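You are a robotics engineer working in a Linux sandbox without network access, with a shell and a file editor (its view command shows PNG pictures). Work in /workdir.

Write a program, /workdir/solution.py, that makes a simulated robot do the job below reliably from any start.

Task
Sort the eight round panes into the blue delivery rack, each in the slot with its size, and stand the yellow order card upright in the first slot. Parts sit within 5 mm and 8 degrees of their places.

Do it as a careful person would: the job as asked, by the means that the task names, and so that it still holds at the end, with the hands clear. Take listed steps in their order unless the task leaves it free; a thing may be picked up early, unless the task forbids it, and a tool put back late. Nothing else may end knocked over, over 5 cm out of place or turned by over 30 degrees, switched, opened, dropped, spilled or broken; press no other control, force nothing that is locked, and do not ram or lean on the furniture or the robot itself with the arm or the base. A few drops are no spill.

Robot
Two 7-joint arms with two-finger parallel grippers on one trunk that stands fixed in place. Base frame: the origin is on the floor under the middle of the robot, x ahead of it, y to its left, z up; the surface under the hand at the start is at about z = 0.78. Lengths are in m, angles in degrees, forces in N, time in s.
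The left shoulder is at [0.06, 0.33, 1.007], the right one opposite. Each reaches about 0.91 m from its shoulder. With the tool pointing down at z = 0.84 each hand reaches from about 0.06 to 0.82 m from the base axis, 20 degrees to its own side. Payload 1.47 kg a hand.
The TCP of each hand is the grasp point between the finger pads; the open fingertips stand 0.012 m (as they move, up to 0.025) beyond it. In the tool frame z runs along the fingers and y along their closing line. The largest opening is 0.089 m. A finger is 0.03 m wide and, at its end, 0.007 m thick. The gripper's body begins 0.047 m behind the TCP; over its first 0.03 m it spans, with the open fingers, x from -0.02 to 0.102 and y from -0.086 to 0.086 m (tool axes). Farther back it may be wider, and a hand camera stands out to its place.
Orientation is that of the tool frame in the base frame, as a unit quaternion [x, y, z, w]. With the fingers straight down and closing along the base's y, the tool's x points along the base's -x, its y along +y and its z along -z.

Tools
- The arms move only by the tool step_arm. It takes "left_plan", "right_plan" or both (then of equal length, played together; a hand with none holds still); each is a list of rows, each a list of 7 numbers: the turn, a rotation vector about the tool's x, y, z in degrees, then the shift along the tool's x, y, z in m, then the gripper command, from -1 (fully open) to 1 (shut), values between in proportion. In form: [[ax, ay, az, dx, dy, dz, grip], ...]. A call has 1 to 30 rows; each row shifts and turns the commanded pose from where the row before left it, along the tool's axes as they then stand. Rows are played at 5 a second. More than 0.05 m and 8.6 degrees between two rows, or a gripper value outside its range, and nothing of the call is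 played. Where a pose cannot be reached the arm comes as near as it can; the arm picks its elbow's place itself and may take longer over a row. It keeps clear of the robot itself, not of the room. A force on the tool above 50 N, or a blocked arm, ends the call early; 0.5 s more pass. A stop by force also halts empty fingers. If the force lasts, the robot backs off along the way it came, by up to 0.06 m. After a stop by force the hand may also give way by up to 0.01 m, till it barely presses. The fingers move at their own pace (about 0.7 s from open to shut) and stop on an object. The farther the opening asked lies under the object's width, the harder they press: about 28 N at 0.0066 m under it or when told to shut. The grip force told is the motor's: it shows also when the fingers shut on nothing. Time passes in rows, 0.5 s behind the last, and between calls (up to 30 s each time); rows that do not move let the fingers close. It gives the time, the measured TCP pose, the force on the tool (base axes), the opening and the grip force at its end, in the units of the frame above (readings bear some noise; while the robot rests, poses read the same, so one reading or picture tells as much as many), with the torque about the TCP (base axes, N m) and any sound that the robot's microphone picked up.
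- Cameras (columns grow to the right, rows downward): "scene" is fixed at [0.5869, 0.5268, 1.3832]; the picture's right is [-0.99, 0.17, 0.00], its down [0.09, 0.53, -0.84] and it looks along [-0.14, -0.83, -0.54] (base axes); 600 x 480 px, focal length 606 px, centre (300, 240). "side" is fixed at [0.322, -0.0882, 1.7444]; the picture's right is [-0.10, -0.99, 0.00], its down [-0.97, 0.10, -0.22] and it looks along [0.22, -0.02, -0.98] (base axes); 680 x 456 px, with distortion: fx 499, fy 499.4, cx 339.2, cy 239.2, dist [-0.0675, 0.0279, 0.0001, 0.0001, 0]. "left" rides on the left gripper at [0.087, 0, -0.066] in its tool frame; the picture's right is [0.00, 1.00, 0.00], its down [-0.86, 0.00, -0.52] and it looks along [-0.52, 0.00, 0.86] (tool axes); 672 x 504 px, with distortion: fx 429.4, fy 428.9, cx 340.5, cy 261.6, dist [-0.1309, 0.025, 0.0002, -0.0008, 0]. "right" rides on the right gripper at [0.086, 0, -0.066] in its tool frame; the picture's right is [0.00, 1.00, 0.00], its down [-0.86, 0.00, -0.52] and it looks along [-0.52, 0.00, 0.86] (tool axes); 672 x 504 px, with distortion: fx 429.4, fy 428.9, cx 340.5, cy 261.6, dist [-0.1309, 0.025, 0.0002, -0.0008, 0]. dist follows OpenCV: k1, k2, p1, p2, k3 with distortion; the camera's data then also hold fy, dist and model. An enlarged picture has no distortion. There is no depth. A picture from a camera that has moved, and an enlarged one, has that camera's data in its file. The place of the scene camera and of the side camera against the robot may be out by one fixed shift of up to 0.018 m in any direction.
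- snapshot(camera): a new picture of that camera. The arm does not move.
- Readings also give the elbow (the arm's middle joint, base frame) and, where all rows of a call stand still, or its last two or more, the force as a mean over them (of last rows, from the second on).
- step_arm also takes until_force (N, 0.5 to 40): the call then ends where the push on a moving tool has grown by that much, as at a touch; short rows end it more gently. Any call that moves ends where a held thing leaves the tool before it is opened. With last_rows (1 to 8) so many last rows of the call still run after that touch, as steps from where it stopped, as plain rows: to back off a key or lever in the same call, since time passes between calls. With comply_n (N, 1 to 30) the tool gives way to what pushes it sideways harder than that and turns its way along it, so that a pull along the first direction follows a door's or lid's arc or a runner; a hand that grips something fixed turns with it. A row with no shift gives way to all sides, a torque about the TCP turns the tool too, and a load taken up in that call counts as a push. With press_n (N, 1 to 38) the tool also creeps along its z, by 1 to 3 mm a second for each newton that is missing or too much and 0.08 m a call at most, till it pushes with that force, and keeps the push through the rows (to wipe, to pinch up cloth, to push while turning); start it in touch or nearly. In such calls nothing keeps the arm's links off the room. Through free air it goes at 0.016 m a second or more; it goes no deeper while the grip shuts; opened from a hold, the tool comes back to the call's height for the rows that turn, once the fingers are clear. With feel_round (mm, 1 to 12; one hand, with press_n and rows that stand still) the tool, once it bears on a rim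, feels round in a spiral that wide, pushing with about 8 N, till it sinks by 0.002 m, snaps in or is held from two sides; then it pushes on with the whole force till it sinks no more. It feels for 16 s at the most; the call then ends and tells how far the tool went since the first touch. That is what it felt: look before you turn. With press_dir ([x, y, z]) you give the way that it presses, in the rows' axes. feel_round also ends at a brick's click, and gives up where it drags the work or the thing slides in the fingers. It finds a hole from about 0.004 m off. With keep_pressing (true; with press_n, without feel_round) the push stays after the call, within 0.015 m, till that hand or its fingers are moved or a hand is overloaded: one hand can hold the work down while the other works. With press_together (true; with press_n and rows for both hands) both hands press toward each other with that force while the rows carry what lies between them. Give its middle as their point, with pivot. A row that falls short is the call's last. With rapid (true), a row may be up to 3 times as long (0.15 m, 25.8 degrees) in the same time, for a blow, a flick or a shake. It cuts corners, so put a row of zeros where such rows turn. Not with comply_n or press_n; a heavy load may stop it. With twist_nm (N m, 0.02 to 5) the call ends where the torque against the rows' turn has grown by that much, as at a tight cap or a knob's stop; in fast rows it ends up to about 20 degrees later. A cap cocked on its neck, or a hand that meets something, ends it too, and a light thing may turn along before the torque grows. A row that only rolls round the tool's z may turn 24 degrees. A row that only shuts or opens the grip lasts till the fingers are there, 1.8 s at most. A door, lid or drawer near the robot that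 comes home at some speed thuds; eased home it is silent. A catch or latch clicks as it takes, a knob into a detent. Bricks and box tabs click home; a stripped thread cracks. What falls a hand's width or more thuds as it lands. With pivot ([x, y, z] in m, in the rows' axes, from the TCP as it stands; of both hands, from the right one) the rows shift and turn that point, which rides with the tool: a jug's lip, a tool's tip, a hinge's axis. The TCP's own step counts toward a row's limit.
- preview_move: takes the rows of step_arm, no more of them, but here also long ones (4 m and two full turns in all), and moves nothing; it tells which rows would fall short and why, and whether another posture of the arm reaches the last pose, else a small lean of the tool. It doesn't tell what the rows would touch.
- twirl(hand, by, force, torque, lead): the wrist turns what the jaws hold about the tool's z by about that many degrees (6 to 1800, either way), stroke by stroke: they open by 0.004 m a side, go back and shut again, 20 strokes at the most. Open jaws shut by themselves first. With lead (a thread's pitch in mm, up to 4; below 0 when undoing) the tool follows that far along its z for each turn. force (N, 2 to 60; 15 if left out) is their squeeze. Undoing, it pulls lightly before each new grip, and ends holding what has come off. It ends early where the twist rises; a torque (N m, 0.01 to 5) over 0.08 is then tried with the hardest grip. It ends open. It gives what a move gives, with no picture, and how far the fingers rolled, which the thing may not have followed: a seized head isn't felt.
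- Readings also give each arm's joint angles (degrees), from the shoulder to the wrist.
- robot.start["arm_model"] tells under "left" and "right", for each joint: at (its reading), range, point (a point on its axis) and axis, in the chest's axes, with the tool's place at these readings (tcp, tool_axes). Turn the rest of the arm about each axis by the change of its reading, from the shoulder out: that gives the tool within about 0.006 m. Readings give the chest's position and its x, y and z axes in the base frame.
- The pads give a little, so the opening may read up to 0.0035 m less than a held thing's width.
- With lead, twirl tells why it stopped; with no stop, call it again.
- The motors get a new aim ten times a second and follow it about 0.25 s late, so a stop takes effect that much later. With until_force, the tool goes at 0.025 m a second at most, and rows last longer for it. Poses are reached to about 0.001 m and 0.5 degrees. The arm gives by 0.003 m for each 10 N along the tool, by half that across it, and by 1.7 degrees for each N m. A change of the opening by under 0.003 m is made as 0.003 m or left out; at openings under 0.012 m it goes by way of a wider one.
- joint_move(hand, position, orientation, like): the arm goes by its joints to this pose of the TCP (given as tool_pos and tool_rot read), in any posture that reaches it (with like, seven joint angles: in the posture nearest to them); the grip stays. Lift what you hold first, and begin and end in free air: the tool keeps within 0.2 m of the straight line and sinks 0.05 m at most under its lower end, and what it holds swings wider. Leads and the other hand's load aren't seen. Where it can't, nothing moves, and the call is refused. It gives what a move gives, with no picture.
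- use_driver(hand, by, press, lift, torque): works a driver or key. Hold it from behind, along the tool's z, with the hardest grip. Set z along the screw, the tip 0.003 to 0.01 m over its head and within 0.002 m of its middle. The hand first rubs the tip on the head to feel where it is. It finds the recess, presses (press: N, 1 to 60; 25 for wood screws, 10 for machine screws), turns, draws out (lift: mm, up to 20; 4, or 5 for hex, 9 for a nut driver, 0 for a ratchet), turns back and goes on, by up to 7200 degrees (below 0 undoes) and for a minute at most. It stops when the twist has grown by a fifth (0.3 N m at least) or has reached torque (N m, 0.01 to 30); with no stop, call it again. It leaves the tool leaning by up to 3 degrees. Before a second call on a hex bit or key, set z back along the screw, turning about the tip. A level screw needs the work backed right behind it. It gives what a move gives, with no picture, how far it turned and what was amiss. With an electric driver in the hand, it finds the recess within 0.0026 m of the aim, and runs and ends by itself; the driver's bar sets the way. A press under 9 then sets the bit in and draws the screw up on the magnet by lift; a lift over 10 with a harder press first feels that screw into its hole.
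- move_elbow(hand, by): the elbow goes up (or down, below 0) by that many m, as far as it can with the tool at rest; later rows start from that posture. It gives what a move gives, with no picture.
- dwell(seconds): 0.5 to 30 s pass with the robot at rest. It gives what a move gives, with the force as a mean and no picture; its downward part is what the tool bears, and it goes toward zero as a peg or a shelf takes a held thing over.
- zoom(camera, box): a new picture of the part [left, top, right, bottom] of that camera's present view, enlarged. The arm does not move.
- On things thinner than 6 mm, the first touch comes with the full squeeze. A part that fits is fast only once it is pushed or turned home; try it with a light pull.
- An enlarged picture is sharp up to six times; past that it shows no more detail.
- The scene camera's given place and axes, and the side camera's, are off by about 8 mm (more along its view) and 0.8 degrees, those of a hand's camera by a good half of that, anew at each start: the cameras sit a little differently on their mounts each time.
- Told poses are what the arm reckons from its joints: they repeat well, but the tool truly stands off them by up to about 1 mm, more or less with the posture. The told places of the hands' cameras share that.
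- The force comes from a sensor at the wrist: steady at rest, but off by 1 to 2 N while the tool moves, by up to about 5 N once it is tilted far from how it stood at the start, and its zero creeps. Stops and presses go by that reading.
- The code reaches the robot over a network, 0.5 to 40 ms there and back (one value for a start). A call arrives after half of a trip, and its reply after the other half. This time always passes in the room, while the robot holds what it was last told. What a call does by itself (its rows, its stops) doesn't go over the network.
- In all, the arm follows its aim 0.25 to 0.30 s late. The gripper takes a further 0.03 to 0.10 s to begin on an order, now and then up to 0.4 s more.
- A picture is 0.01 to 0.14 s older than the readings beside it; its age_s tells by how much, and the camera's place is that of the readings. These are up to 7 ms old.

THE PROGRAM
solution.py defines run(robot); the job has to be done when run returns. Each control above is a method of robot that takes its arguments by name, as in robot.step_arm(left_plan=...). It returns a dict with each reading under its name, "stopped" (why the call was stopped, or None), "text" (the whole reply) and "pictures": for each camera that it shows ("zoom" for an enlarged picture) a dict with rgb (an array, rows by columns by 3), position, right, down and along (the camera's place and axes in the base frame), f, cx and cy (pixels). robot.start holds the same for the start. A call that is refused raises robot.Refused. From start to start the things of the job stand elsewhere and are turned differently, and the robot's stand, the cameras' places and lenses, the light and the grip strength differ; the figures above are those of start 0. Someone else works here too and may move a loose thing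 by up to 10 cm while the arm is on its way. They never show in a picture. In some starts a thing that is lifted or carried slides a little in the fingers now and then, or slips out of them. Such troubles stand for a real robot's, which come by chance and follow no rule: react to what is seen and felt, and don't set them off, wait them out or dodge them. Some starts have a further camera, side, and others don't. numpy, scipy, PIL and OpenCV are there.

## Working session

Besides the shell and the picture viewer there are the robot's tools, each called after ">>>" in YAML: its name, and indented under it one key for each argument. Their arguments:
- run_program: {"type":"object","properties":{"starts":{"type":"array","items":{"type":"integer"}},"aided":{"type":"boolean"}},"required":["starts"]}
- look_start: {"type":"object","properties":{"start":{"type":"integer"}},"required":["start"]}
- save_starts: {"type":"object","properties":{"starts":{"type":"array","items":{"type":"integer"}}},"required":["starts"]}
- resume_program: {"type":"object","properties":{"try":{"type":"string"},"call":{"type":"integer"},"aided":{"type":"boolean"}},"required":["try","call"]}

Start 0 reads:
t: 0.0
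left_tool_pos: [0.4477, 0.1159, 1.0447]
left_tool_rot: [0.0, 1.0, 0.0, -0.001]
left_ft_force: [0.0, 0.0, 0.0]
left_ft_torque: [0.0, 0.0, 0.0]
left_finger_gap: 0.0888
left_grasp_force: 0.0
left_joint angles: [41.6, -7.2, -11.9, 111.8, -1.5, 75.3, -149.9]
left_elbow: [0.0781, 0.329, 1.3039]
right_tool_pos: [0.4296, -0.2592, 1.0412]
right_tool_rot: [0.001, 1.0, 0.0, -0.001]
right_ft_force: [0.0, 0.0, 0.0]
right_ft_torque: [0.0, 0.0, 0.0]
right_finger_gap: 0.0888
right_grasp_force: 0.2
right_joint angles: [89.3, -46.6, -55.3, 121.9, -36.7, 89.3, -135.0]
right_elbow: [0.1011, -0.5229, 1.2299]
chest position: [0.0, -0.0, 1.0071]
chest axes: [[1.0, -0.0002, 0.0], [0.0002, 1.0, 0.0], [0.0, 0.0, 1.0]]
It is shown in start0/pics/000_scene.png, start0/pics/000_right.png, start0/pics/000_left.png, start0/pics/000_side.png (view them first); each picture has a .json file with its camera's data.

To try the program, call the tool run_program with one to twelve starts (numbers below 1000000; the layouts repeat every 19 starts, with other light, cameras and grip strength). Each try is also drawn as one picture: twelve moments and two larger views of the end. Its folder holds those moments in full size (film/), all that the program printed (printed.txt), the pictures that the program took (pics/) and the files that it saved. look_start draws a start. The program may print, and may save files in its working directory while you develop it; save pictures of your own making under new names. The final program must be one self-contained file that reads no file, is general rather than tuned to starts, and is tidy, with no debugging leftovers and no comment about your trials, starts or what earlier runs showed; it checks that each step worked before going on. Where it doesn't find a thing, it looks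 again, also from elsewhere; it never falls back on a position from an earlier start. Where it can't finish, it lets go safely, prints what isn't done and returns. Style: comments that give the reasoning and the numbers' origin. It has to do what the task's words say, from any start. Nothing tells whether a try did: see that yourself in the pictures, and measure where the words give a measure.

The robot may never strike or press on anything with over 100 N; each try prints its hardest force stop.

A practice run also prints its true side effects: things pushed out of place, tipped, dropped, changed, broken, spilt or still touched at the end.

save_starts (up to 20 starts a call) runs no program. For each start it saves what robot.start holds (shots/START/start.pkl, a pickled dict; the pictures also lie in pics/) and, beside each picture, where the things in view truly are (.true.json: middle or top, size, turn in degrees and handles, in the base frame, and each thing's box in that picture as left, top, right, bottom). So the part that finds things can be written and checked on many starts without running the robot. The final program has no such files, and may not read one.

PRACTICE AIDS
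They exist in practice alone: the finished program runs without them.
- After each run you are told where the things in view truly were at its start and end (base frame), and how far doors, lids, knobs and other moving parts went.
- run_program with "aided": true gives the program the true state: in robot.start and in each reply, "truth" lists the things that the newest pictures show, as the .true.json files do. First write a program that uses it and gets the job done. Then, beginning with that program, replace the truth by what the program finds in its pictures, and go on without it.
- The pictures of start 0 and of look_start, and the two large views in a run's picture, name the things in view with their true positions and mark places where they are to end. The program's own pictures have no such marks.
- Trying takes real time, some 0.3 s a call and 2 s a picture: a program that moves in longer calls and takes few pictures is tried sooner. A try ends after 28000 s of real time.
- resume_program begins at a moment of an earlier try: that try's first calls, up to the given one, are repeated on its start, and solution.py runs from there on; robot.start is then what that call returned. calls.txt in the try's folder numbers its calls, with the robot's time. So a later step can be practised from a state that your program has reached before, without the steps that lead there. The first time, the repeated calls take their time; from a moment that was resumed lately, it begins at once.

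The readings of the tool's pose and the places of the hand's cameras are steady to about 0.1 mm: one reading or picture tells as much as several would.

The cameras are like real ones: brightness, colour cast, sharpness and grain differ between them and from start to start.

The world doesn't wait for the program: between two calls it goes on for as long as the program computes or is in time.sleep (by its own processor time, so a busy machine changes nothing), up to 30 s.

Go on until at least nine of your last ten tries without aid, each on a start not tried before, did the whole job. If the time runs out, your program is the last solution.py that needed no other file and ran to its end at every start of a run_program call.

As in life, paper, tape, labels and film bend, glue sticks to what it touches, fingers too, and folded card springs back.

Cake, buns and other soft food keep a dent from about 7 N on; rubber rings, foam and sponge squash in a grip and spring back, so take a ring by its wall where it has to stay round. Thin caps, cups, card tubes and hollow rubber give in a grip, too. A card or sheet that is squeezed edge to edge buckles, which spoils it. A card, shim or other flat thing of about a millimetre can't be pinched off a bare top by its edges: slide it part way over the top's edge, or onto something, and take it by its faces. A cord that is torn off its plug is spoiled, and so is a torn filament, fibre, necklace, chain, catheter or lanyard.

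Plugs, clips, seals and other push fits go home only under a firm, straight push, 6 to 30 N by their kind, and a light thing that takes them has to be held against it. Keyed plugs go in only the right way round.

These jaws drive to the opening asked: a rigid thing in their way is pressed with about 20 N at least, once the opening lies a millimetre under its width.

```bash
cd /workdir; ls -laR . | head -50; for f in start0/pics/*.json; do echo $f; cat $f; echo; done; nproc; python3 -V
```

```text
.:
total 16
drwxr-xr-x  4 agent agent 4096 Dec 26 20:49 .
drwxr-xr-x 22 root  root  4096 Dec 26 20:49 ..
drwxr-xr-x  2 agent agent 4096 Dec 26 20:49 pics
drwxr-xr-x  3 agent agent 4096 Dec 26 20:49 start0

./pics:
total 8
drwxr-xr-x 2 agent agent 4096 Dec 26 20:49 .
drwxr-xr-x 4 agent agent 4096 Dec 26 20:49 ..

./start0:
total 12
drwxr-xr-x 3 agent agent 4096 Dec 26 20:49 .
drwxr-xr-x 4 agent agent 4096 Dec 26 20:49 ..
drwxr-xr-x 2 agent agent 4096 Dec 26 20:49 pics

./start0/pics:
total 1880
drwxr-xr-x 2 agent agent   4096 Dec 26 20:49 .
drwxr-xr-x 3 agent agent   4096 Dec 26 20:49 ..
-rw-r--r-- 1 agent agent    273 Jan  1  1970 000_left.json
-rw-r--r-- 1 agent agent 488445 Jan  1  1970 000_left.png
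-rw-r--r-- 1 agent agent    274 Jan  1  1970 000_right.json
-rw-r--r-- 1 agent agent 483341 Jan  1  1970 000_right.png
-rw-r--r-- 1 agent agent    198 Jan  1  1970 000_scene.json
-rw-r--r-- 1 agent agent 469943 Jan  1  1970 000_scene.png
-rw-r--r-- 1 agent agent    277 Jan  1  1970 000_side.json
-rw-r--r-- 1 agent agent 449342 Jan  1  1970 000_side.png
start0/pics/000_left.json
{"position": [0.3617, 0.1158, 1.1113], "right": [0.0006, 1.0, 0.0017], "down": [0.8562, -0.0014, 0.5166], "along": [0.5166, 0.0012, -0.8562], "f": 429.4, "cx": 340.5, "cy": 261.6, "fy": 428.9, "dist": [-0.1309, 0.025, 0.0002, -0.0008, 0], "model": "radial", "age_s": 0.096}
start0/pics/000_right.json
{"position": [0.3433, -0.2596, 1.1081], "right": [0.0009, 1.0, 0.0022], "down": [0.8562, -0.0018, 0.5166], "along": [0.5166, 0.0013, -0.8562], "f": 429.4, "cx": 340.5, "cy": 261.6, "fy": 428.9, "dist": [-0.1309, 0.025, 0.0002, -0.0008, 0], "model": "radial", "age_s": 0.109}
start0/pics/000_scene.json
{"position": [0.5869, 0.5268, 1.3832], "right": [-0.9859, 0.1675, 0.0], "down": [0.0907, 0.5341, -0.8406], "along": [-0.1408, -0.8287, -0.5417], "f": 606.3, "cx": 300.0, "cy": 240.0, "age_s": 0.117}
start0/pics/000_side.json
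{"position": [0.322, -0.0882, 1.7444], "right": [-0.1021, -0.9948, 0.0], "down": [-0.9703, 0.0995, -0.2204], "along": [0.2192, -0.0225, -0.9754], "f": 499.0, "cx": 339.2, "cy": 239.2, "fy": 499.4, "dist": [-0.0675, 0.0279, 0.0001, 0.0001, 0], "model": "radial", "age_s": 0.107}
2
Python 3.13.15
```

View /workdir/start0/pics/000_scene.png

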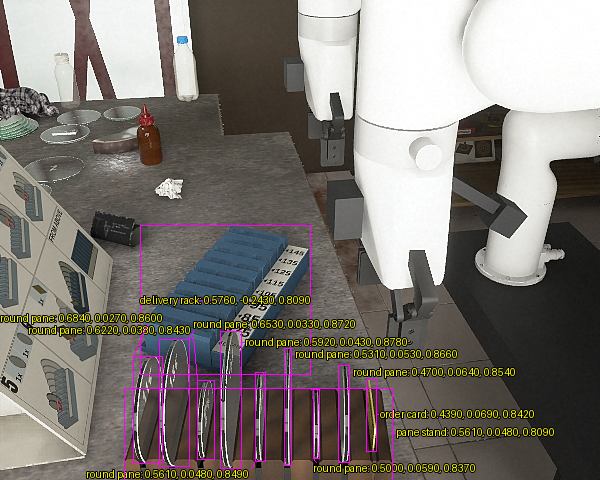

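View /workdir/start0/pics/000_right.png

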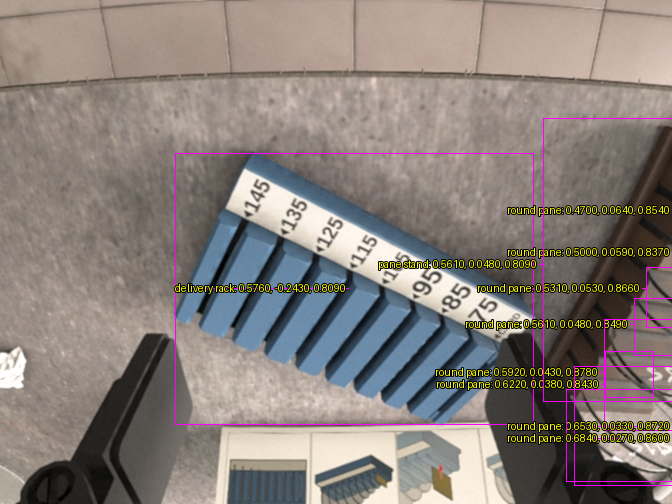

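View /workdir/start0/pics/000_left.png

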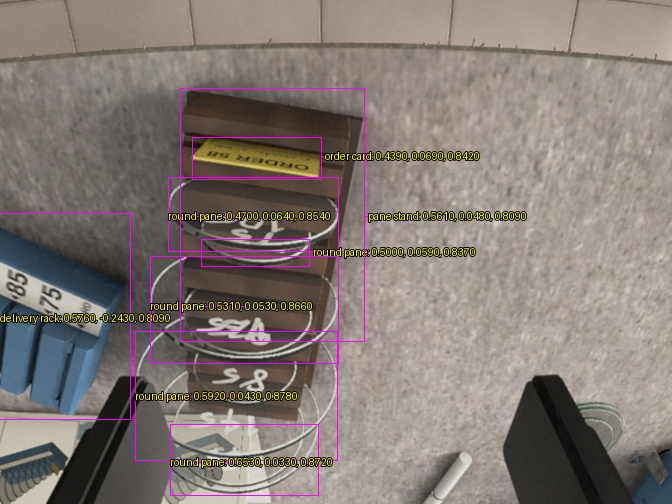

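View /workdir/start0/pics/000_side.png

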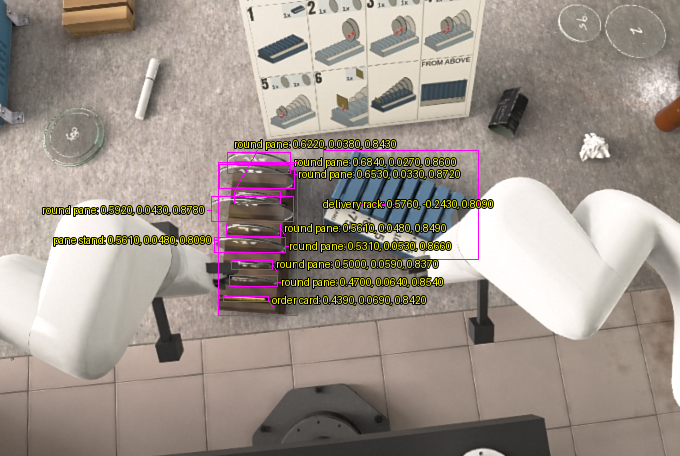

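>>> save_starts:
  starts: [0,1,2,3,4,5,6,7,8,9,10,11,12,13,14,15,16,17,18]

```text
shots/0: start.pkl, pics/000_scene.true.json, pics/000_right.true.json, pics/000_left.true.json, pics/000_side.true.json
shots/1: start.pkl, pics/000_scene.true.json, pics/000_right.true.json, pics/000_left.true.json, pics/000_side.true.json
shots/2: start.pkl, pics/000_scene.true.json, pics/000_right.true.json, pics/000_left.true.json, pics/000_side.true.json
shots/3: start.pkl, pics/000_scene.true.json, pics/000_right.true.json, pics/000_left.true.json, pics/000_side.true.json
shots/4: start.pkl, pics/000_scene.true.json, pics/000_right.true.json, pics/000_left.true.json, pics/000_side.true.json
shots/5: start.pkl, pics/000_scene.true.json, pics/000_right.true.json, pics/000_left.true.json, pics/000_side.true.json
shots/6: start.pkl, pics/000_scene.true.json, pics/000_right.true.json, pics/000_left.true.json, pics/000_side.true.json
shots/7: start.pkl, pics/000_scene.true.json, pics/000_right.true.json, pics/000_left.true.json, pics/000_side.true.json
shots/8: start.pkl, pics/000_scene.true.json, pics/000_right.true.json, pics/000_left.true.json, pics/000_side.true.json
shots/9: start.pkl, pics/000_scene.true.json, pics/000_right.true.json, pics/000_left.true.json, pics/000_side.true.json
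shots/10: start.pkl, pics/000_scene.true.json, pics/000_right.true.json, pics/000_left.true.json, pics/000_side.true.json
shots/11: start.pkl, pics/000_scene.true.json, pics/000_right.true.json, pics/000_left.true.json, pics/000_side.true.json
shots/12: start.pkl, pics/000_scene.true.json, pics/000_right.true.json, pics/000_left.true.json, pics/000_side.true.json
shots/13: start.pkl, pics/000_scene.true.json, pics/000_right.true.json, pics/000_left.true.json, pics/000_side.true.json
shots/14: start.pkl, pics/000_scene.true.json, pics/000_right.true.json, pics/000_left.true.json, pics/000_side.true.json
shots/15: start.pkl, pics/000_scene.true.json, pics/000_right.true.json, pics/000_left.true.json, pics/000_side.true.json
shots/16: start.pkl, pics/000_scene.true.json, pics/000_right.true.json, pics/000_left.true.json, pics/000_side.true.json
shots/17: start.pkl, pics/000_scene.true.json, pics/000_right.true.json, pics/000_left.true.json, pics/000_side.true.json
shots/18: start.pkl, pics/000_scene.true.json, pics/000_right.true.json, pics/000_left.true.json, pics/000_side.true.json
```

```bash
cd /workdir; ls -la shots/0 shots/0/pics; cat shots/0/pics/000_side.true.json; python3 -c "
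import pickle
d=pickle.load(open('shots/0/start.pkl','rb'))
for k,v in d.items():
    if k=='pictures':
        for c,p in v.items(): print(c,{a:(b if a!='rgb' else b.shape) for a,b in p.items()})
    else: print(k,v)
"; pip list 2>/dev/null; free -g
```

```text
shots/0:
total 3756
drwxr-xr-x  3 agent agent    4096 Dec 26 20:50 .
drwxr-xr-x 21 agent agent    4096 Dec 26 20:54 ..
drwxr-xr-x  2 agent agent    4096 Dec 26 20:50 pics
-rw-r--r--  1 agent agent 3831744 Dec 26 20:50 start.pkl

shots/0/pics:
total 1876
drwxr-xr-x 2 agent agent   4096 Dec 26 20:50 .
drwxr-xr-x 3 agent agent   4096 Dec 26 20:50 ..
-rw-r--r-- 1 agent agent    273 Jan  1  1970 000_left.json
-rw-r--r-- 1 agent agent 491486 Jan  1  1970 000_left.png
-rw-r--r-- 1 agent agent   1841 Jan  1  1970 000_left.true.json
-rw-r--r-- 1 agent agent    274 Jan  1  1970 000_right.json
-rw-r--r-- 1 agent agent 483651 Jan  1  1970 000_right.png
-rw-r--r-- 1 agent agent   1900 Jan  1  1970 000_right.true.json
-rw-r--r-- 1 agent agent    198 Jan  1  1970 000_scene.json
-rw-r--r-- 1 agent agent 460635 Jan  1  1970 000_scene.png
-rw-r--r-- 1 agent agent   1929 Jan  1  1970 000_scene.true.json
-rw-r--r-- 1 agent agent    277 Jan  1  1970 000_side.json
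-rw-r--r-- 1 agent agent 436911 Jan  1  1970 000_side.png
-rw-r--r-- 1 agent agent   1929 Jan  1  1970 000_side.true.json
{"time_s": 0.0, "things": [{"name": "delivery rack", "centre": [0.576, -0.243, 0.809], "size": [0.156, 0.286, 0.059], "yaw": 150.0, "tilt": 0, "foot_top_z": [0.78, 0.839], "box": [323, 150, 478, 259]}, {"name": "round pane", "centre": [0.47, 0.064, 0.854], "size": [0.105, 0.105, 0.005], "yaw": -100.0, "tilt": 90, "foot_top_z": [0.802, 0.907], "box": [229, 275, 277, 286]}, {"name": "round pane", "centre": [0.5, 0.059, 0.837], "size": [0.075, 0.075, 0.005], "yaw": -100.0, "tilt": 90, "foot_top_z": [0.8, 0.875], "box": [231, 260, 272, 269]}, {"name": "round pane", "centre": [0.531, 0.053, 0.866], "size": [0.125, 0.125, 0.005], "yaw": -100.0, "tilt": 90, "foot_top_z": [0.804, 0.929], "box": [214, 237, 285, 252]}, {"name": "round pane", "centre": [0.561, 0.048, 0.849], "size": [0.095, 0.095, 0.005], "yaw": -100.0, "tilt": 90, "foot_top_z": [0.801, 0.896], "box": [226, 223, 280, 236]}, {"name": "round pane", "centre": [0.592, 0.043, 0.878], "size": [0.145, 0.145, 0.005], "yaw": -100.0, "tilt": 90, "foot_top_z": [0.805, 0.95], "box": [211, 196, 293, 221]}, {"name": "round pane", "centre": [0.622, 0.038, 0.843], "size": [0.085, 0.085, 0.005], "yaw": -100.0, "tilt": 90, "foot_top_z": [0.8, 0.885], "box": [234, 191, 280, 203]}, {"name": "round pane", "centre": [0.653, 0.033, 0.872], "size": [0.135, 0.135, 0.005], "yaw": -100.0, "tilt": 90, "foot_top_z": [0.804, 0.939], "box": [219, 164, 294, 188]}, {"name": "round pane", "centre": [0.684, 0.027, 0.86], "size": [0.115, 0.115, 0.005], "yaw": -100.0, "tilt": 90, "foot_top_z": [0.803, 0.918], "box": [227, 152, 290, 173]}, {"name": "order card", "centre": [0.439, 0.069, 0.842], "size": [0.072, 0.002, 0.056], "yaw":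 -100.0, "tilt": 0, "foot_top_z": [0.814, 0.87], "box": [223, 296, 268, 301]}, {"name": "pane stand", "centre": [0.561, 0.048, 0.809], "size": [0.128, 0.286, 0.059], "yaw": -100.0, "tilt": 0, "foot_top_z": [0.78, 0.839], "box": [218, 162, 297, 315]}]}stopped None
text t: 0.0
left_tool_pos: [0.4477, 0.1159, 1.0447]
left_tool_rot: [0.0, 1.0, 0.0, -0.001]
left_ft_force: [0.0, 0.0, 0.0]
left_ft_torque: [0.0, 0.0, 0.0]
left_finger_gap: 0.0888
left_grasp_force: 0.0
left_joint angles: [41.6, -7.2, -11.9, 111.8, -1.5, 75.3, -149.9]
left_elbow: [0.0781, 0.329, 1.3039]
right_tool_pos: [0.4296, -0.2592, 1.0412]
right_tool_rot: [0.001, 1.0, 0.0, -0.001]
right_ft_force: [0.0, 0.0, 0.0]
right_ft_torque: [0.0, 0.0, 0.0]
right_finger_gap: 0.0888
right_grasp_force: 0.2
right_joint angles: [89.3, -46.6, -55.3, 121.9, -36.7, 89.3, -135.0]
right_elbow: [0.1011, -0.5229, 1.2299]
chest position: [0.0, -0.0, 1.0071]
chest axes: [[1.0, -0.0002, 0.0], [0.0002, 1.0, 0.0], [0.0, 0.0, 1.0]]
t 0.0
left_tool_pos [0.4477, 0.1159, 1.0447]
left_tool_rot [0.0, 1.0, 0.0, -0.001]
left_ft_force [0.0, 0.0, 0.0]
left_ft_torque [0.0, 0.0, 0.0]
left_finger_gap 0.0888
left_grasp_force 0.0
left_joint angles [41.6, -7.2, -11.9, 111.8, -1.5, 75.3, -149.9]
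left_elbow [0.0781, 0.329, 1.3039]
right_tool_pos [0.4296, -0.2592, 1.0412]
right_tool_rot [0.001, 1.0, 0.0, -0.001]
right_ft_force [0.0, 0.0, 0.0]
right_ft_torque [0.0, 0.0, 0.0]
right_finger_gap 0.0888
right_grasp_force 0.2
right_joint angles [89.3, -46.6, -55.3, 121.9, -36.7, 89.3, -135.0]
right_elbow [0.1011, -0.5229, 1.2299]
chest position [0.0, -0.0, 1.0071]
chest axes [[1.0, -0.0002, 0.0], [0.0002, 1.0, 0.0], [0.0, 0.0, 1.0]]
scene {'position': array([0.5869, 0.5268, 1.3832]), 'right': array([-0.9859,  0.1675,  0.    ]), 'down': array([ 0.0907,  0.5341, -0.8406]), 'along': array([-0.1408, -0.8287, -0.5417]), 'f': 606.3, 'cx': 300.0, 'cy': 240.0, 'age_s': 0.117, 'rgb': (480, 600, 3)}
right {'position': array([ 0.3433, -0.2596,  1.1081]), 'right': array([9.0e-04, 1.0e+00, 2.2e-03]), 'down': array([ 0.8562, -0.0018,  0.5166]), 'along': array([ 0.5166,  0.0013, -0.8562]), 'f': 429.4, 'cx': 340.5, 'cy': 261.6, 'fy': 428.9, 'dist': array([-0.1309,  0.025 ,  0.0002, -0.0008,  0.    ]), 'model': 'radial', 'age_s': 0.109, 'rgb': (504, 672, 3)}
left {'position': array([0.3617, 0.1158, 1.1113]), 'right': array([6.0e-04, 1.0e+00, 1.7e-03]), 'down': array([ 0.8562, -0.0014,  0.5166]), 'along': array([ 0.5166,  0.0012, -0.8562]), 'f': 429.4, 'cx': 340.5, 'cy': 261.6, 'fy': 428.9, 'dist': array([-0.1309,  0.025 ,  0.0002, -0.0008,  0.    ]), 'model': 'radial', 'age_s': 0.096, 'rgb': (504, 672, 3)}
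side {'position': array([ 0.322 , -0.0882,  1.7444]), 'right': array([-0.1021, -0.9948,  0.    ]), 'down': array([-0.9703,  0.0995, -0.2204]), 'along': array([ 0.2192, -0.0225, -0.9754]), 'f': 499.0, 'cx': 339.2, 'cy': 239.2, 'fy': 499.4, 'dist': array([-0.0675,  0.0279,  0.0001,  0.0001,  0.    ]), 'model': 'radial', 'age_s': 0.107, 'rgb': (456, 680, 3)}
arm_model {'left': {'at': [41.56, -7.21, -11.89, 111.83, -1.52, 75.29, -149.88], 'range': [[-175.0, 175.0], [-116.0, 118.0], [-175.0, 175.0], [-3.0, 181.0], [-175.0, 175.0], [-95.0, 178.0], [-175.0, 175.0]], 'point': [[0.06, 0.33, 0.0], [0.06, 0.33, 0.0], [0.0325, 0.3544, 0.2907], [0.0778, 0.3287, 0.2971], [0.3823, 0.1542, 0.2848], [0.3823, 0.1542, 0.2848], [0.4479, 0.1161, 0.1877]], 'axis': [[0.0, 0.0, -1.0], [0.6634, 0.7483, 0.0], [0.094, -0.0833, -0.9921], [0.4962, 0.8678, -0.0259], [-0.8362, 0.4857, 0.2549], [0.5022, 0.8648, -0.0003], [0.0009, -0.0002, 1.0]], 'slides': [False, False, False, False, False, False, False], 'tcp': [0.4478, 0.1161, 0.0379], 'tool_axes': [[-1.0, 0.0004, 0.0009], [0.0004, 1.0, 0.0002], [-0.0009, 0.0002, -1.0]]}, 'right': {'at': [89.3, -46.63, -55.34, 121.89, -36.66, 89.34, -134.96], 'range': [[-175.0, 175.0], [-116.0, 118.0], [-175.0, 175.0], [-3.0, 181.0], [-175.0, 175.0], [-95.0, 178.0], [-175.0, 175.0]], 'point': [[0.06, -0.33, 0.0], [0.06, -0.33, 0.0], [0.0574, -0.543, 0.2012], [0.1008, -0.523, 0.2229], [0.3763, -0.3131, 0.281], [0.3763, -0.3131, 0.281], [0.4299, -0.2593, 0.184]], 'axis': [[0.0, 0.0, 1.0], [-0.9999, 0.0123, 0.0], [-0.0089, -0.7268, 0.6867], [-0.5618, 0.5718, 0.5979], [0.7071, 0.707, -0.0118], [-0.7071, 0.7071, 0.001], [-0.0009, 0.0005, -1.0]], 'slides': [False, False, False, False, False, False, False], 'tcp': [0.4298, -0.2592, 0.0342], 'tool_axes': [[-1.0, 0.0007, 0.0009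], [0.0007, 1.0, 0.0005], [-0.0009, 0.0005, -1.0]]}}
               total        used        free      shared  buff/cache   available
Mem:               3           0           3           0           0           3
Swap:              0           0           0
```

```bash
cd /workdir; cat > summ.py <<'E'
import pickle, json, glob, sys, numpy as np
for s in sorted(int(x.split('/')[1]) for x in glob.glob('shots/*')):
    d=pickle.load(open(f'shots/{s}/start.pkl','rb'))
    th={}
    for f in glob.glob(f'shots/{s}/pics/*.true.json'):
        for t in json.load(open(f))['things']:
            th[(t['name'],tuple(t['centre']))]=t
    print('==',s,list(d['pictures']),'L',d['left_tool_pos'],d['left_tool_rot'],'R',d['right_tool_pos'],d['right_tool_rot'],'chest',d['chest position'])
    for t in th.values():
        if t['name']!='round pane': print('   ',t['name'],t['centre'],t['size'],t['yaw'],t['tilt'],t['foot_top_z'])
    print('   ',[(t['size'][0],t['size'][2],t['centre'],t['tilt']) for t in th.values() if t['name']=='round pane'])
E
python3 summ.py; python3 -c "import cv2,scipy,numpy,PIL;print(cv2.__version__,scipy.__version__,numpy.__version__)"; python3 -c "import matplotlib"; python3 -c "import mujoco"; python3 -c "import torch"; which gcc
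```

```text
== 0 ['scene', 'right', 'left', 'side'] L [0.4477, 0.1159, 1.0447] [0.0, 1.0, 0.0, -0.001] R [0.4296, -0.2592, 1.0412] [0.001, 1.0, 0.0, -0.001] chest [0.0, -0.0, 1.0071]
    delivery rack [0.576, -0.243, 0.809] [0.156, 0.286, 0.059] 150.0 0 [0.78, 0.839]
    order card [0.439, 0.069, 0.842] [0.072, 0.002, 0.056] -100.0 0 [0.814, 0.87]
    pane stand [0.561, 0.048, 0.809] [0.128, 0.286, 0.059] -100.0 0 [0.78, 0.839]
    [(0.105, 0.005, [0.47, 0.064, 0.854], 90), (0.075, 0.005, [0.5, 0.059, 0.837], 90), (0.125, 0.005, [0.531, 0.053, 0.866], 90), (0.095, 0.005, [0.561, 0.048, 0.849], 90), (0.145, 0.005, [0.592, 0.043, 0.878], 90), (0.085, 0.005, [0.622, 0.038, 0.843], 90), (0.135, 0.005, [0.653, 0.033, 0.872], 90), (0.115, 0.005, [0.684, 0.027, 0.86], 90)]
== 1 ['scene', 'right', 'left', 'side'] L [0.4128, 0.2094, 1.0585] [0.0, 1.0, 0.0, 0.0] R [0.3728, -0.1193, 1.0897] [0.0, 1.0, 0.0, 0.0] chest [0.0, 0.0001, 1.0073]
    delivery rack [0.519, -0.102, 0.809] [0.156, 0.286, 0.059] 110.0 0 [0.78, 0.839]
    order card [0.379, 0.156, 0.842] [0.072, 0.002, 0.056] -99.0 0 [0.814, 0.87]
    pane stand [0.501, 0.137, 0.809] [0.128, 0.286, 0.059] -99.0 0 [0.78, 0.839]
    [(0.105, 0.005, [0.409, 0.152, 0.854], 90), (0.075, 0.005, [0.44, 0.147, 0.837], 90), (0.125, 0.005, [0.47, 0.142, 0.866], 90), (0.095, 0.005, [0.501, 0.137, 0.849], 90), (0.145, 0.005, [0.532, 0.132, 0.878], 90), (0.085, 0.005, [0.562, 0.127, 0.843], 90), (0.135, 0.005, [0.593, 0.122, 0.872], 90), (0.115, 0.005, [0.624, 0.117, 0.86], 90)]
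== 2 ['scene', 'right', 'left', 'side'] L [0.3665, 0.2825, 1.0992] [0.0, 1.0, 0.0, 0.0] R [0.3798, -0.0954, 1.1248] [0.001, 1.0, -0.001, 0.001] chest [0.0, 0.0001, 1.0069]
    delivery rack [0.526, -0.091, 0.809] [0.156, 0.286, 0.059] 83.0 0 [0.78, 0.839]
    order card [0.378, 0.211, 0.842] [0.072, 0.002, 0.056] -91.0 0 [0.814, 0.87]
    pane stand [0.502, 0.208, 0.809] [0.128, 0.286, 0.059] -91.0 0 [0.78, 0.839]
    [(0.105, 0.005, [0.409, 0.211, 0.854], 90), (0.075, 0.005, [0.44, 0.21, 0.837], 90), (0.125, 0.005, [0.471, 0.209, 0.866], 90), (0.095, 0.005, [0.502, 0.208, 0.849], 90), (0.145, 0.005, [0.533, 0.208, 0.878], 90), (0.085, 0.005, [0.564, 0.207, 0.843], 90), (0.135, 0.005, [0.595, 0.206, 0.872], 90), (0.115, 0.005, [0.626, 0.205, 0.86], 90)]
== 3 ['scene', 'right', 'left', 'side'] L [0.3572, 0.1608, 1.0992] [0.0, 1.0, 0.0, 0.0] R [0.4479, -0.1179, 1.0454] [0.0, 1.0, 0.0, 0.0] chest [0.0001, 0.0, 1.0068]
    delivery rack [0.574, -0.169, 0.809] [0.156, 0.286, 0.059] -10.0 0 [0.78, 0.839]
    order card [0.404, 0.134, 0.842] [0.072, 0.002, 0.056] -91.0 0 [0.814, 0.87]
    pane stand [0.528, 0.132, 0.809] [0.128, 0.286, 0.059] -91.0 0 [0.78, 0.839]
    leaflet [0.833, -0.048, 0.913] [0.42, 0.193, 0.265] -94.0 0 [0.78, 1.045]
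    [(0.105, 0.005, [0.435, 0.134, 0.854], 90), (0.075, 0.005, [0.466, 0.133, 0.837], 90), (0.125, 0.005, [0.497, 0.132, 0.866], 90), (0.095, 0.005, [0.528, 0.132, 0.849], 90), (0.145, 0.005, [0.559, 0.131, 0.878], 90), (0.085, 0.005, [0.59, 0.131, 0.843], 90), (0.135, 0.005, [0.621, 0.13, 0.872], 90), (0.115, 0.005, [0.652, 0.129, 0.86], 90)]
== 4 ['scene', 'right', 'left', 'side'] L [0.3741, 0.1153, 1.0806] [0.0, 1.0, 0.0, 0.0] R [0.3584, -0.1569, 1.1434] [0.0, 1.0, 0.0, 0.0] chest [0.0001, -0.0002, 1.007]
    delivery rack [0.474, -0.219, 0.809] [0.156, 0.286, 0.059] 82.0 0 [0.78, 0.839]
    order card [0.372, 0.088, 0.842] [0.072, 0.002, 0.056] -100.0 0 [0.814, 0.87]
    pane stand [0.495, 0.066, 0.809] [0.128, 0.286, 0.059] -100.0 0 [0.78, 0.839]
    [(0.105, 0.005, [0.403, 0.082, 0.854], 90), (0.075, 0.005, [0.434, 0.077, 0.837], 90), (0.125, 0.005, [0.464, 0.072, 0.866], 90), (0.095, 0.005, [0.495, 0.066, 0.849], 90), (0.145, 0.005, [0.525, 0.061, 0.878], 90), (0.085, 0.005, [0.556, 0.055, 0.843], 90), (0.135, 0.005, [0.586, 0.05, 0.872], 90), (0.115, 0.005, [0.617, 0.044, 0.86], 90)]
== 5 ['scene', 'right', 'left', 'side'] L [0.3831, 0.0822, 1.113] [0.0, 1.0, 0.0, 0.0] R [0.3259, -0.2169, 1.1323] [0.0, 1.0, -0.001, -0.001] chest [-0.0001, -0.0001, 1.0073]
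    delivery rack [0.467, -0.241, 0.809] [0.156, 0.286, 0.059] -7.0 0 [0.78, 0.839]
    order card [0.342, 0.084, 0.842] [0.072, 0.002, 0.056] -104.0 0 [0.814, 0.87]
    pane stand [0.463, 0.055, 0.809] [0.128, 0.286, 0.059] -104.0 0 [0.78, 0.839]
    [(0.105, 0.005, [0.373, 0.077, 0.854], 90), (0.075, 0.005, [0.403, 0.07, 0.837], 90), (0.125, 0.005, [0.433, 0.062, 0.866], 90), (0.095, 0.005, [0.463, 0.055, 0.849], 90), (0.145, 0.005, [0.493, 0.048, 0.878], 90), (0.085, 0.005, [0.523, 0.041, 0.843], 90), (0.135, 0.005, [0.553, 0.033, 0.872], 90), (0.115, 0.005, [0.584, 0.026, 0.86], 90)]
== 6 ['scene', 'right', 'left', 'side'] L [0.412, 0.2105, 1.0418] [0.001, 1.0, 0.0, 0.0] R [0.4172, -0.2006, 1.0869] [0.0, 1.0, -0.001, 0.002] chest [0.0, 0.0001, 1.007]
    delivery rack [0.492, -0.182, 0.809] [0.156, 0.286, 0.059] -126.0 0 [0.78, 0.839]
    order card [0.414, 0.078, 0.842] [0.072, 0.002, 0.056] -76.0 0 [0.814, 0.87]
    pane stand [0.534, 0.107, 0.809] [0.128, 0.286, 0.059] -76.0 0 [0.78, 0.839]
    [(0.105, 0.005, [0.444, 0.085, 0.854], 90), (0.075, 0.005, [0.474, 0.092, 0.837], 90), (0.125, 0.005, [0.504, 0.1, 0.866], 90), (0.095, 0.005, [0.534, 0.107, 0.849], 90), (0.145, 0.005, [0.564, 0.114, 0.878], 90), (0.085, 0.005, [0.594, 0.122, 0.843], 90), (0.135, 0.005, [0.625, 0.129, 0.872], 90), (0.115, 0.005, [0.655, 0.136, 0.86], 90)]
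== 7 ['scene', 'right', 'left', 'side'] L [0.3804, 0.0922, 1.098] [0.0, 1.0, 0.0, 0.0] R [0.388, -0.252, 1.1211] [0.001, 1.0, -0.001, 0.0] chest [0.0, -0.0001, 1.007]
    delivery rack [0.565, -0.275, 0.809] [0.156, 0.286, 0.059] 96.0 0 [0.78, 0.839]
    order card [0.46, -0.095, 0.842] [0.072, 0.002, 0.056] -68.0 0 [0.814, 0.87]
    pane stand [0.574, -0.048, 0.809] [0.128, 0.286, 0.059] -68.0 0 [0.78, 0.839]
    [(0.105, 0.005, [0.488, -0.083, 0.854], 90), (0.075, 0.005, [0.517, -0.071, 0.837], 90), (0.125, 0.005, [0.546, -0.06, 0.866], 90), (0.095, 0.005, [0.574, -0.048, 0.849], 90), (0.145, 0.005, [0.603, -0.036, 0.878], 90), (0.085, 0.005, [0.632, -0.024, 0.843], 90), (0.135, 0.005, [0.66, -0.013, 0.872], 90), (0.115, 0.005, [0.689, -0.001, 0.86], 90)]
== 8 ['scene', 'right', 'left', 'side'] L [0.4441, 0.6748, 1.0179] [0.0, 1.0, 0.0, 0.0] R [0.4073, -0.2193, 1.0918] [0.0, 1.0, -0.001, 0.0] chest [0.0001, 0.0001, 1.007]
    delivery rack [0.555, -0.191, 0.809] [0.156, 0.286, 0.059] 156.0 0 [0.78, 0.839]
    order card [0.471, 0.104, 0.842] [0.072, 0.002, 0.056] -99.0 0 [0.814, 0.87]
    [(0.105, 0.005, [0.502, 0.099, 0.854], 90), (0.075, 0.005, [0.532, 0.094, 0.837], 90), (0.125, 0.005, [0.563, 0.089, 0.866], 90), (0.095, 0.005, [0.594, 0.084, 0.849], 90), (0.145, 0.005, [0.624, 0.079, 0.878], 90), (0.085, 0.005, [0.655, 0.074, 0.843], 90), (0.135, 0.005, [0.685, 0.069, 0.872], 90), (0.115, 0.005, [0.716, 0.064, 0.86], 90)]
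== 9 ['scene', 'right', 'left', 'side'] L [0.3472, 0.181, 1.1299] [0.0, 1.0, 0.0, 0.0] R [0.3755, -0.1103, 1.0722] [0.0, 1.0, 0.0, -0.001] chest [0.0001, 0.0, 1.0069]
    delivery rack [0.547, -0.123, 0.809] [0.156, 0.286, 0.059] -97.0 0 [0.78, 0.839]
    order card [0.467, 0.109, 0.842] [0.072, 0.002, 0.056] -73.0 0 [0.814, 0.87]
    pane stand [0.585, 0.146, 0.809] [0.128, 0.286, 0.059] -73.0 0 [0.78, 0.839]
    [(0.105, 0.005, [0.496, 0.119, 0.854], 90), (0.075, 0.005, [0.526, 0.128, 0.837], 90), (0.125, 0.005, [0.556, 0.137, 0.866], 90), (0.095, 0.005, [0.585, 0.146, 0.849], 90), (0.145, 0.005, [0.615, 0.155, 0.878], 90), (0.085, 0.005, [0.644, 0.165, 0.843], 90), (0.135, 0.005, [0.674, 0.174, 0.872], 90), (0.115, 0.005, [0.704, 0.183, 0.86], 90)]
== 10 ['scene', 'right', 'left', 'side'] L [0.41, 0.215, 1.099] [0.001, 1.0, 0.001, 0.001] R [0.434, -0.1601, 1.0642] [0.0, 1.0, 0.0, -0.001] chest [-0.0, -0.0, 1.0071]
    delivery rack [0.527, -0.181, 0.809] [0.156, 0.286, 0.059] 74.0 0 [0.78, 0.839]
    order card [0.411, 0.128, 0.842] [0.072, 0.002, 0.056] -83.0 0 [0.814, 0.87]
    pane stand [0.534, 0.142, 0.809] [0.128, 0.286, 0.059] -83.0 0 [0.78, 0.839]
    leaflet [0.818, -0.068, 0.913] [0.42, 0.193, 0.265] -91.0 0 [0.78, 1.045]
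4.12.0 1.16.1 2.3.5Traceback (most recent call last):
  File "/workdir/summ.py", line 10, in <module>
    if t['name']!='round pane': print('   ',t['name'],t['centre'],t['size'],t['yaw'],t['tilt'],t['foot_top_z'])
                                                                  ~^^^^^^^^
KeyError: 'size'
Traceback (most recent call last):
  File "<string>", line 1, in <module>
    import matplotlib
ModuleNotFoundError: No module named 'matplotlib'
Traceback (most recent call last):
  File "<string>", line 1, in <module>
    import torch
ModuleNotFoundError: No module named 'torch'
which: no gcc in (/usr/local/sbin:/usr/local/bin:/usr/sbin:/usr/bin:/sbin:/bin)
```

```bash
cd /workdir; mkdir -p v; python3 -c "
import pickle, numpy as np, cv2
for cam in ['scene','left','right','side']:
    ims=[]
    for s in range(19):
        d=pickle.load(open(f'shots/{s}/start.pkl','rb'))
        im=d['pictures'][cam]['rgb'] if cam in d['pictures'] else np.zeros((100,100,3),np.uint8)
        im=cv2.resize(im,(400,300),interpolation=cv2.INTER_AREA).copy()
        cv2.putText(im,str(s),(5,25),0,0.9,(255,255,0),2)
        ims.append(im)
    ims.append(ims[0]*0)
    cv2.imwrite(f'v/all_{cam}.png',np.vstack([np.hstack(ims[i:i+5]) for i in range(0,20,5)])[:,:,::-1])
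"
```

```text
(no output)
```

```bash
cd /workdir; sed -i "s/print('   ',t\['name'\],t\['centre'\],t\['size'\],t\['yaw'\],t\['tilt'\],t\['foot_top_z'\])/print('   ',{k:v for k,v in t.items() if k!='box'}.values())/; s/^    print('   ',\[(t.*/    print('   ',[t['size'][0] for t in th.values() if t['name']=='round pane'])/" summ.py; python3 summ.py | sed -n '/== 10/,$p'
```

```text
== 10 ['scene', 'right', 'left', 'side'] L [0.41, 0.215, 1.099] [0.001, 1.0, 0.001, 0.001] R [0.434, -0.1601, 1.0642] [0.0, 1.0, 0.0, -0.001] chest [-0.0, -0.0, 1.0071]
    dict_values(['delivery rack', [0.527, -0.181, 0.809], [0.156, 0.286, 0.059], 74.0, 0, [0.78, 0.839]])
    dict_values(['order card', [0.411, 0.128, 0.842], [0.072, 0.002, 0.056], -83.0, 0, [0.814, 0.87]])
    dict_values(['pane stand', [0.534, 0.142, 0.809], [0.128, 0.286, 0.059], -83.0, 0, [0.78, 0.839]])
    dict_values(['leaflet', [0.818, -0.068, 0.913], [0.42, 0.193, 0.265], -91.0, 0, [0.78, 1.045]])
    dict_values(['curled sandpaper', [0.721, -0.382, 0.801], [[0.772, -0.385, 0.791], [0.697, -0.338, 0.791], [0.667, -0.385, 0.796], [0.742, -0.431, 0.796]], 0.83, [[0.758, -0.407, 0.83], [0.683, -0.36, 0.83], [0.692, -0.344, 0.81], [0.767, -0.39, 0.809]], 0.36])
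    [0.105, 0.075, 0.125, 0.095, 0.145, 0.085, 0.135, 0.115]
== 11 ['scene', 'right', 'left', 'side'] L [0.4047, 0.2253, 1.1463] [0.001, 1.0, -0.001, 0.001] R [0.3768, -0.1063, 1.0765] [-0.001, 1.0, 0.001, 0.001] chest [0.0, -0.0002, 1.007]
    dict_values(['delivery rack', [0.489, -0.059, 0.809], [0.156, 0.286, 0.059], -84.0, 0, [0.78, 0.839]])
    dict_values(['order card', [0.335, 0.184, 0.842], [0.072, 0.002, 0.056], -100.0, 0, [0.814, 0.87]])
    dict_values(['pane stand', [0.457, 0.164, 0.809], [0.128, 0.286, 0.059], -100.0, 0, [0.78, 0.839]])
    dict_values(['curled sandpaper', [0.671, -0.282, 0.801], [[0.722, -0.285, 0.791], [0.647, -0.238, 0.791], [0.617, -0.285, 0.796], [0.693, -0.331, 0.796]], 0.83, [[0.708, -0.307, 0.83], [0.633, -0.26, 0.83], [0.642, -0.244, 0.81], [0.717, -0.29, 0.809]], 0.36])
    [0.105, 0.075, 0.125, 0.095, 0.145, 0.085, 0.135, 0.115]
== 12 ['scene', 'right', 'left', 'side'] L [0.2795, 0.6651, 1.082] [0.0, 1.0, 0.0, 0.0] R [0.3881, -0.0512, 1.1327] [0.0, 1.0, 0.0, 0.0] chest [0.0001, 0.0001, 1.0068]
    dict_values(['delivery rack', [0.571, -0.055, 0.809], [0.156, 0.286, 0.059], -160.0, 0, [0.78, 0.839]])
    dict_values(['order card', [0.394, 0.234, 0.842], [0.072, 0.002, 0.056], -90.0, 0, [0.814, 0.87]])
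    [0.105, 0.075, 0.125, 0.095, 0.145, 0.085, 0.135, 0.115]
== 13 ['scene', 'right', 'left', 'side'] L [0.3879, 0.3018, 1.0995] [-0.002, 1.0, 0.0, -0.001] R [0.3898, -0.0392, 1.094] [0.0, 1.0, 0.0, 0.0] chest [0.0001, 0.0001, 1.0072]
    dict_values(['delivery rack', [0.571, -0.038, 0.809], [0.156, 0.286, 0.059], -2.0, 0, [0.78, 0.839]])
    dict_values(['order card', [0.485, 0.262, 0.842], [0.072, 0.002, 0.056], -102.0, 0, [0.814, 0.87]])
    dict_values(['pane stand', [0.607, 0.237, 0.809], [0.128, 0.286, 0.059], -102.0, 0, [0.78, 0.839]])
    [0.105, 0.075, 0.125, 0.095, 0.145, 0.085, 0.135, 0.115]
== 14 ['scene', 'right', 'left', 'side'] L [0.4033, 0.226, 1.0452] [0.001, 1.0, 0.0, 0.001] R [0.5146, -0.0582, 1.1045] [0.0, 1.0, 0.0, 0.0] chest [0.0002, -0.0, 1.0069]
    dict_values(['delivery rack', [0.63, -0.055, 0.809], [0.156, 0.286, 0.059], 39.0, 0, [0.78, 0.839]])
    dict_values(['order card', [0.496, 0.197, 0.842], [0.072, 0.002, 0.056], -81.0, 0, [0.814, 0.87]])
    dict_values(['pane stand', [0.619, 0.216, 0.809], [0.128, 0.286, 0.059], -81.0, 0, [0.78, 0.839]])
    [0.105, 0.075, 0.125, 0.095, 0.145, 0.085, 0.135, 0.115]
== 15 ['scene', 'right', 'left', 'side'] L [0.3545, 0.1661, 1.1425] [0.0, 1.0, 0.0, 0.0] R [0.3697, -0.1282, 1.087] [0.0, 1.0, -0.001, 0.0] chest [-0.0001, 0.0001, 1.007]
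    dict_values(['delivery rack', [0.432, -0.177, 0.809], [0.156, 0.286, 0.059], 33.0, 0, [0.78, 0.839]])
    dict_values(['order card', [0.314, 0.175, 0.842], [0.072, 0.002, 0.056], -104.0, 0, [0.814, 0.87]])
    dict_values(['pane stand', [0.434, 0.144, 0.809], [0.128, 0.286, 0.059], -104.0, 0, [0.78, 0.839]])
    dict_values(['leaflet', [0.726, -0.074, 0.913], [0.42, 0.193, 0.265], -92.0, 0, [0.78, 1.045]])
    [0.105, 0.075, 0.125, 0.095, 0.145, 0.085, 0.135, 0.115]
== 16 ['scene', 'right', 'left', 'side'] L [0.3562, 0.1638, 1.1065] [-0.001, 1.0, 0.0, 0.0] R [0.3659, -0.1376, 1.1017] [0.0, 1.0, 0.0, 0.0] chest [-0.0, -0.0, 1.0069]
    dict_values(['delivery rack', [0.548, -0.237, 0.809], [0.156, 0.286, 0.059], -76.0, 0, [0.78, 0.839]])
    dict_values(['order card', [0.442, 0.04, 0.842], [0.072, 0.002, 0.056], -71.0, 0, [0.814, 0.87]])
    dict_values(['pane stand', [0.559, 0.081, 0.809], [0.128, 0.286, 0.059], -71.0, 0, [0.78, 0.839]])
    [0.105, 0.075, 0.125, 0.095, 0.145, 0.085, 0.135, 0.115]
== 17 ['scene', 'right', 'left', 'side'] L [0.3567, 0.1603, 1.1333] [0.001, 1.0, 0.001, 0.0] R [0.349, -0.1771, 1.1043] [0.0, 1.0, 0.0, 0.0] chest [-0.0002, 0.0001, 1.007]
    dict_values(['delivery rack', [0.514, -0.193, 0.809], [0.156, 0.286, 0.059], -78.0, 0, [0.78, 0.839]])
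    dict_values(['order card', [0.412, 0.013, 0.842], [0.072, 0.002, 0.056], -68.0, 0, [0.814, 0.87]])
    dict_values(['pane stand', [0.527, 0.06, 0.809], [0.128, 0.286, 0.059], -68.0, 0, [0.78, 0.839]])
    [0.105, 0.075, 0.125, 0.095, 0.145, 0.085, 0.135, 0.115]
== 18 ['scene', 'right', 'left', 'side'] L [0.4344, 0.1606, 1.0434] [0.0, 1.0, 0.0, 0.0] R [0.4234, -0.2818, 1.1407] [0.002, 1.0, 0.0, 0.0] chest [0.0, 0.0, 1.007]
    dict_values(['delivery rack', [0.513, -0.245, 0.809], [0.156, 0.286, 0.059], 134.0, 0, [0.78, 0.839]])
    dict_values(['order card', [0.409, 0.089, 0.842], [0.072, 0.002, 0.056], -108.0, 0, [0.814, 0.87]])
    dict_values(['pane stand', [0.527, 0.05, 0.809], [0.128, 0.286, 0.059], -108.0, 0, [0.78, 0.839]])
    [0.105, 0.075, 0.125, 0.095, 0.145, 0.085, 0.135, 0.115]
```

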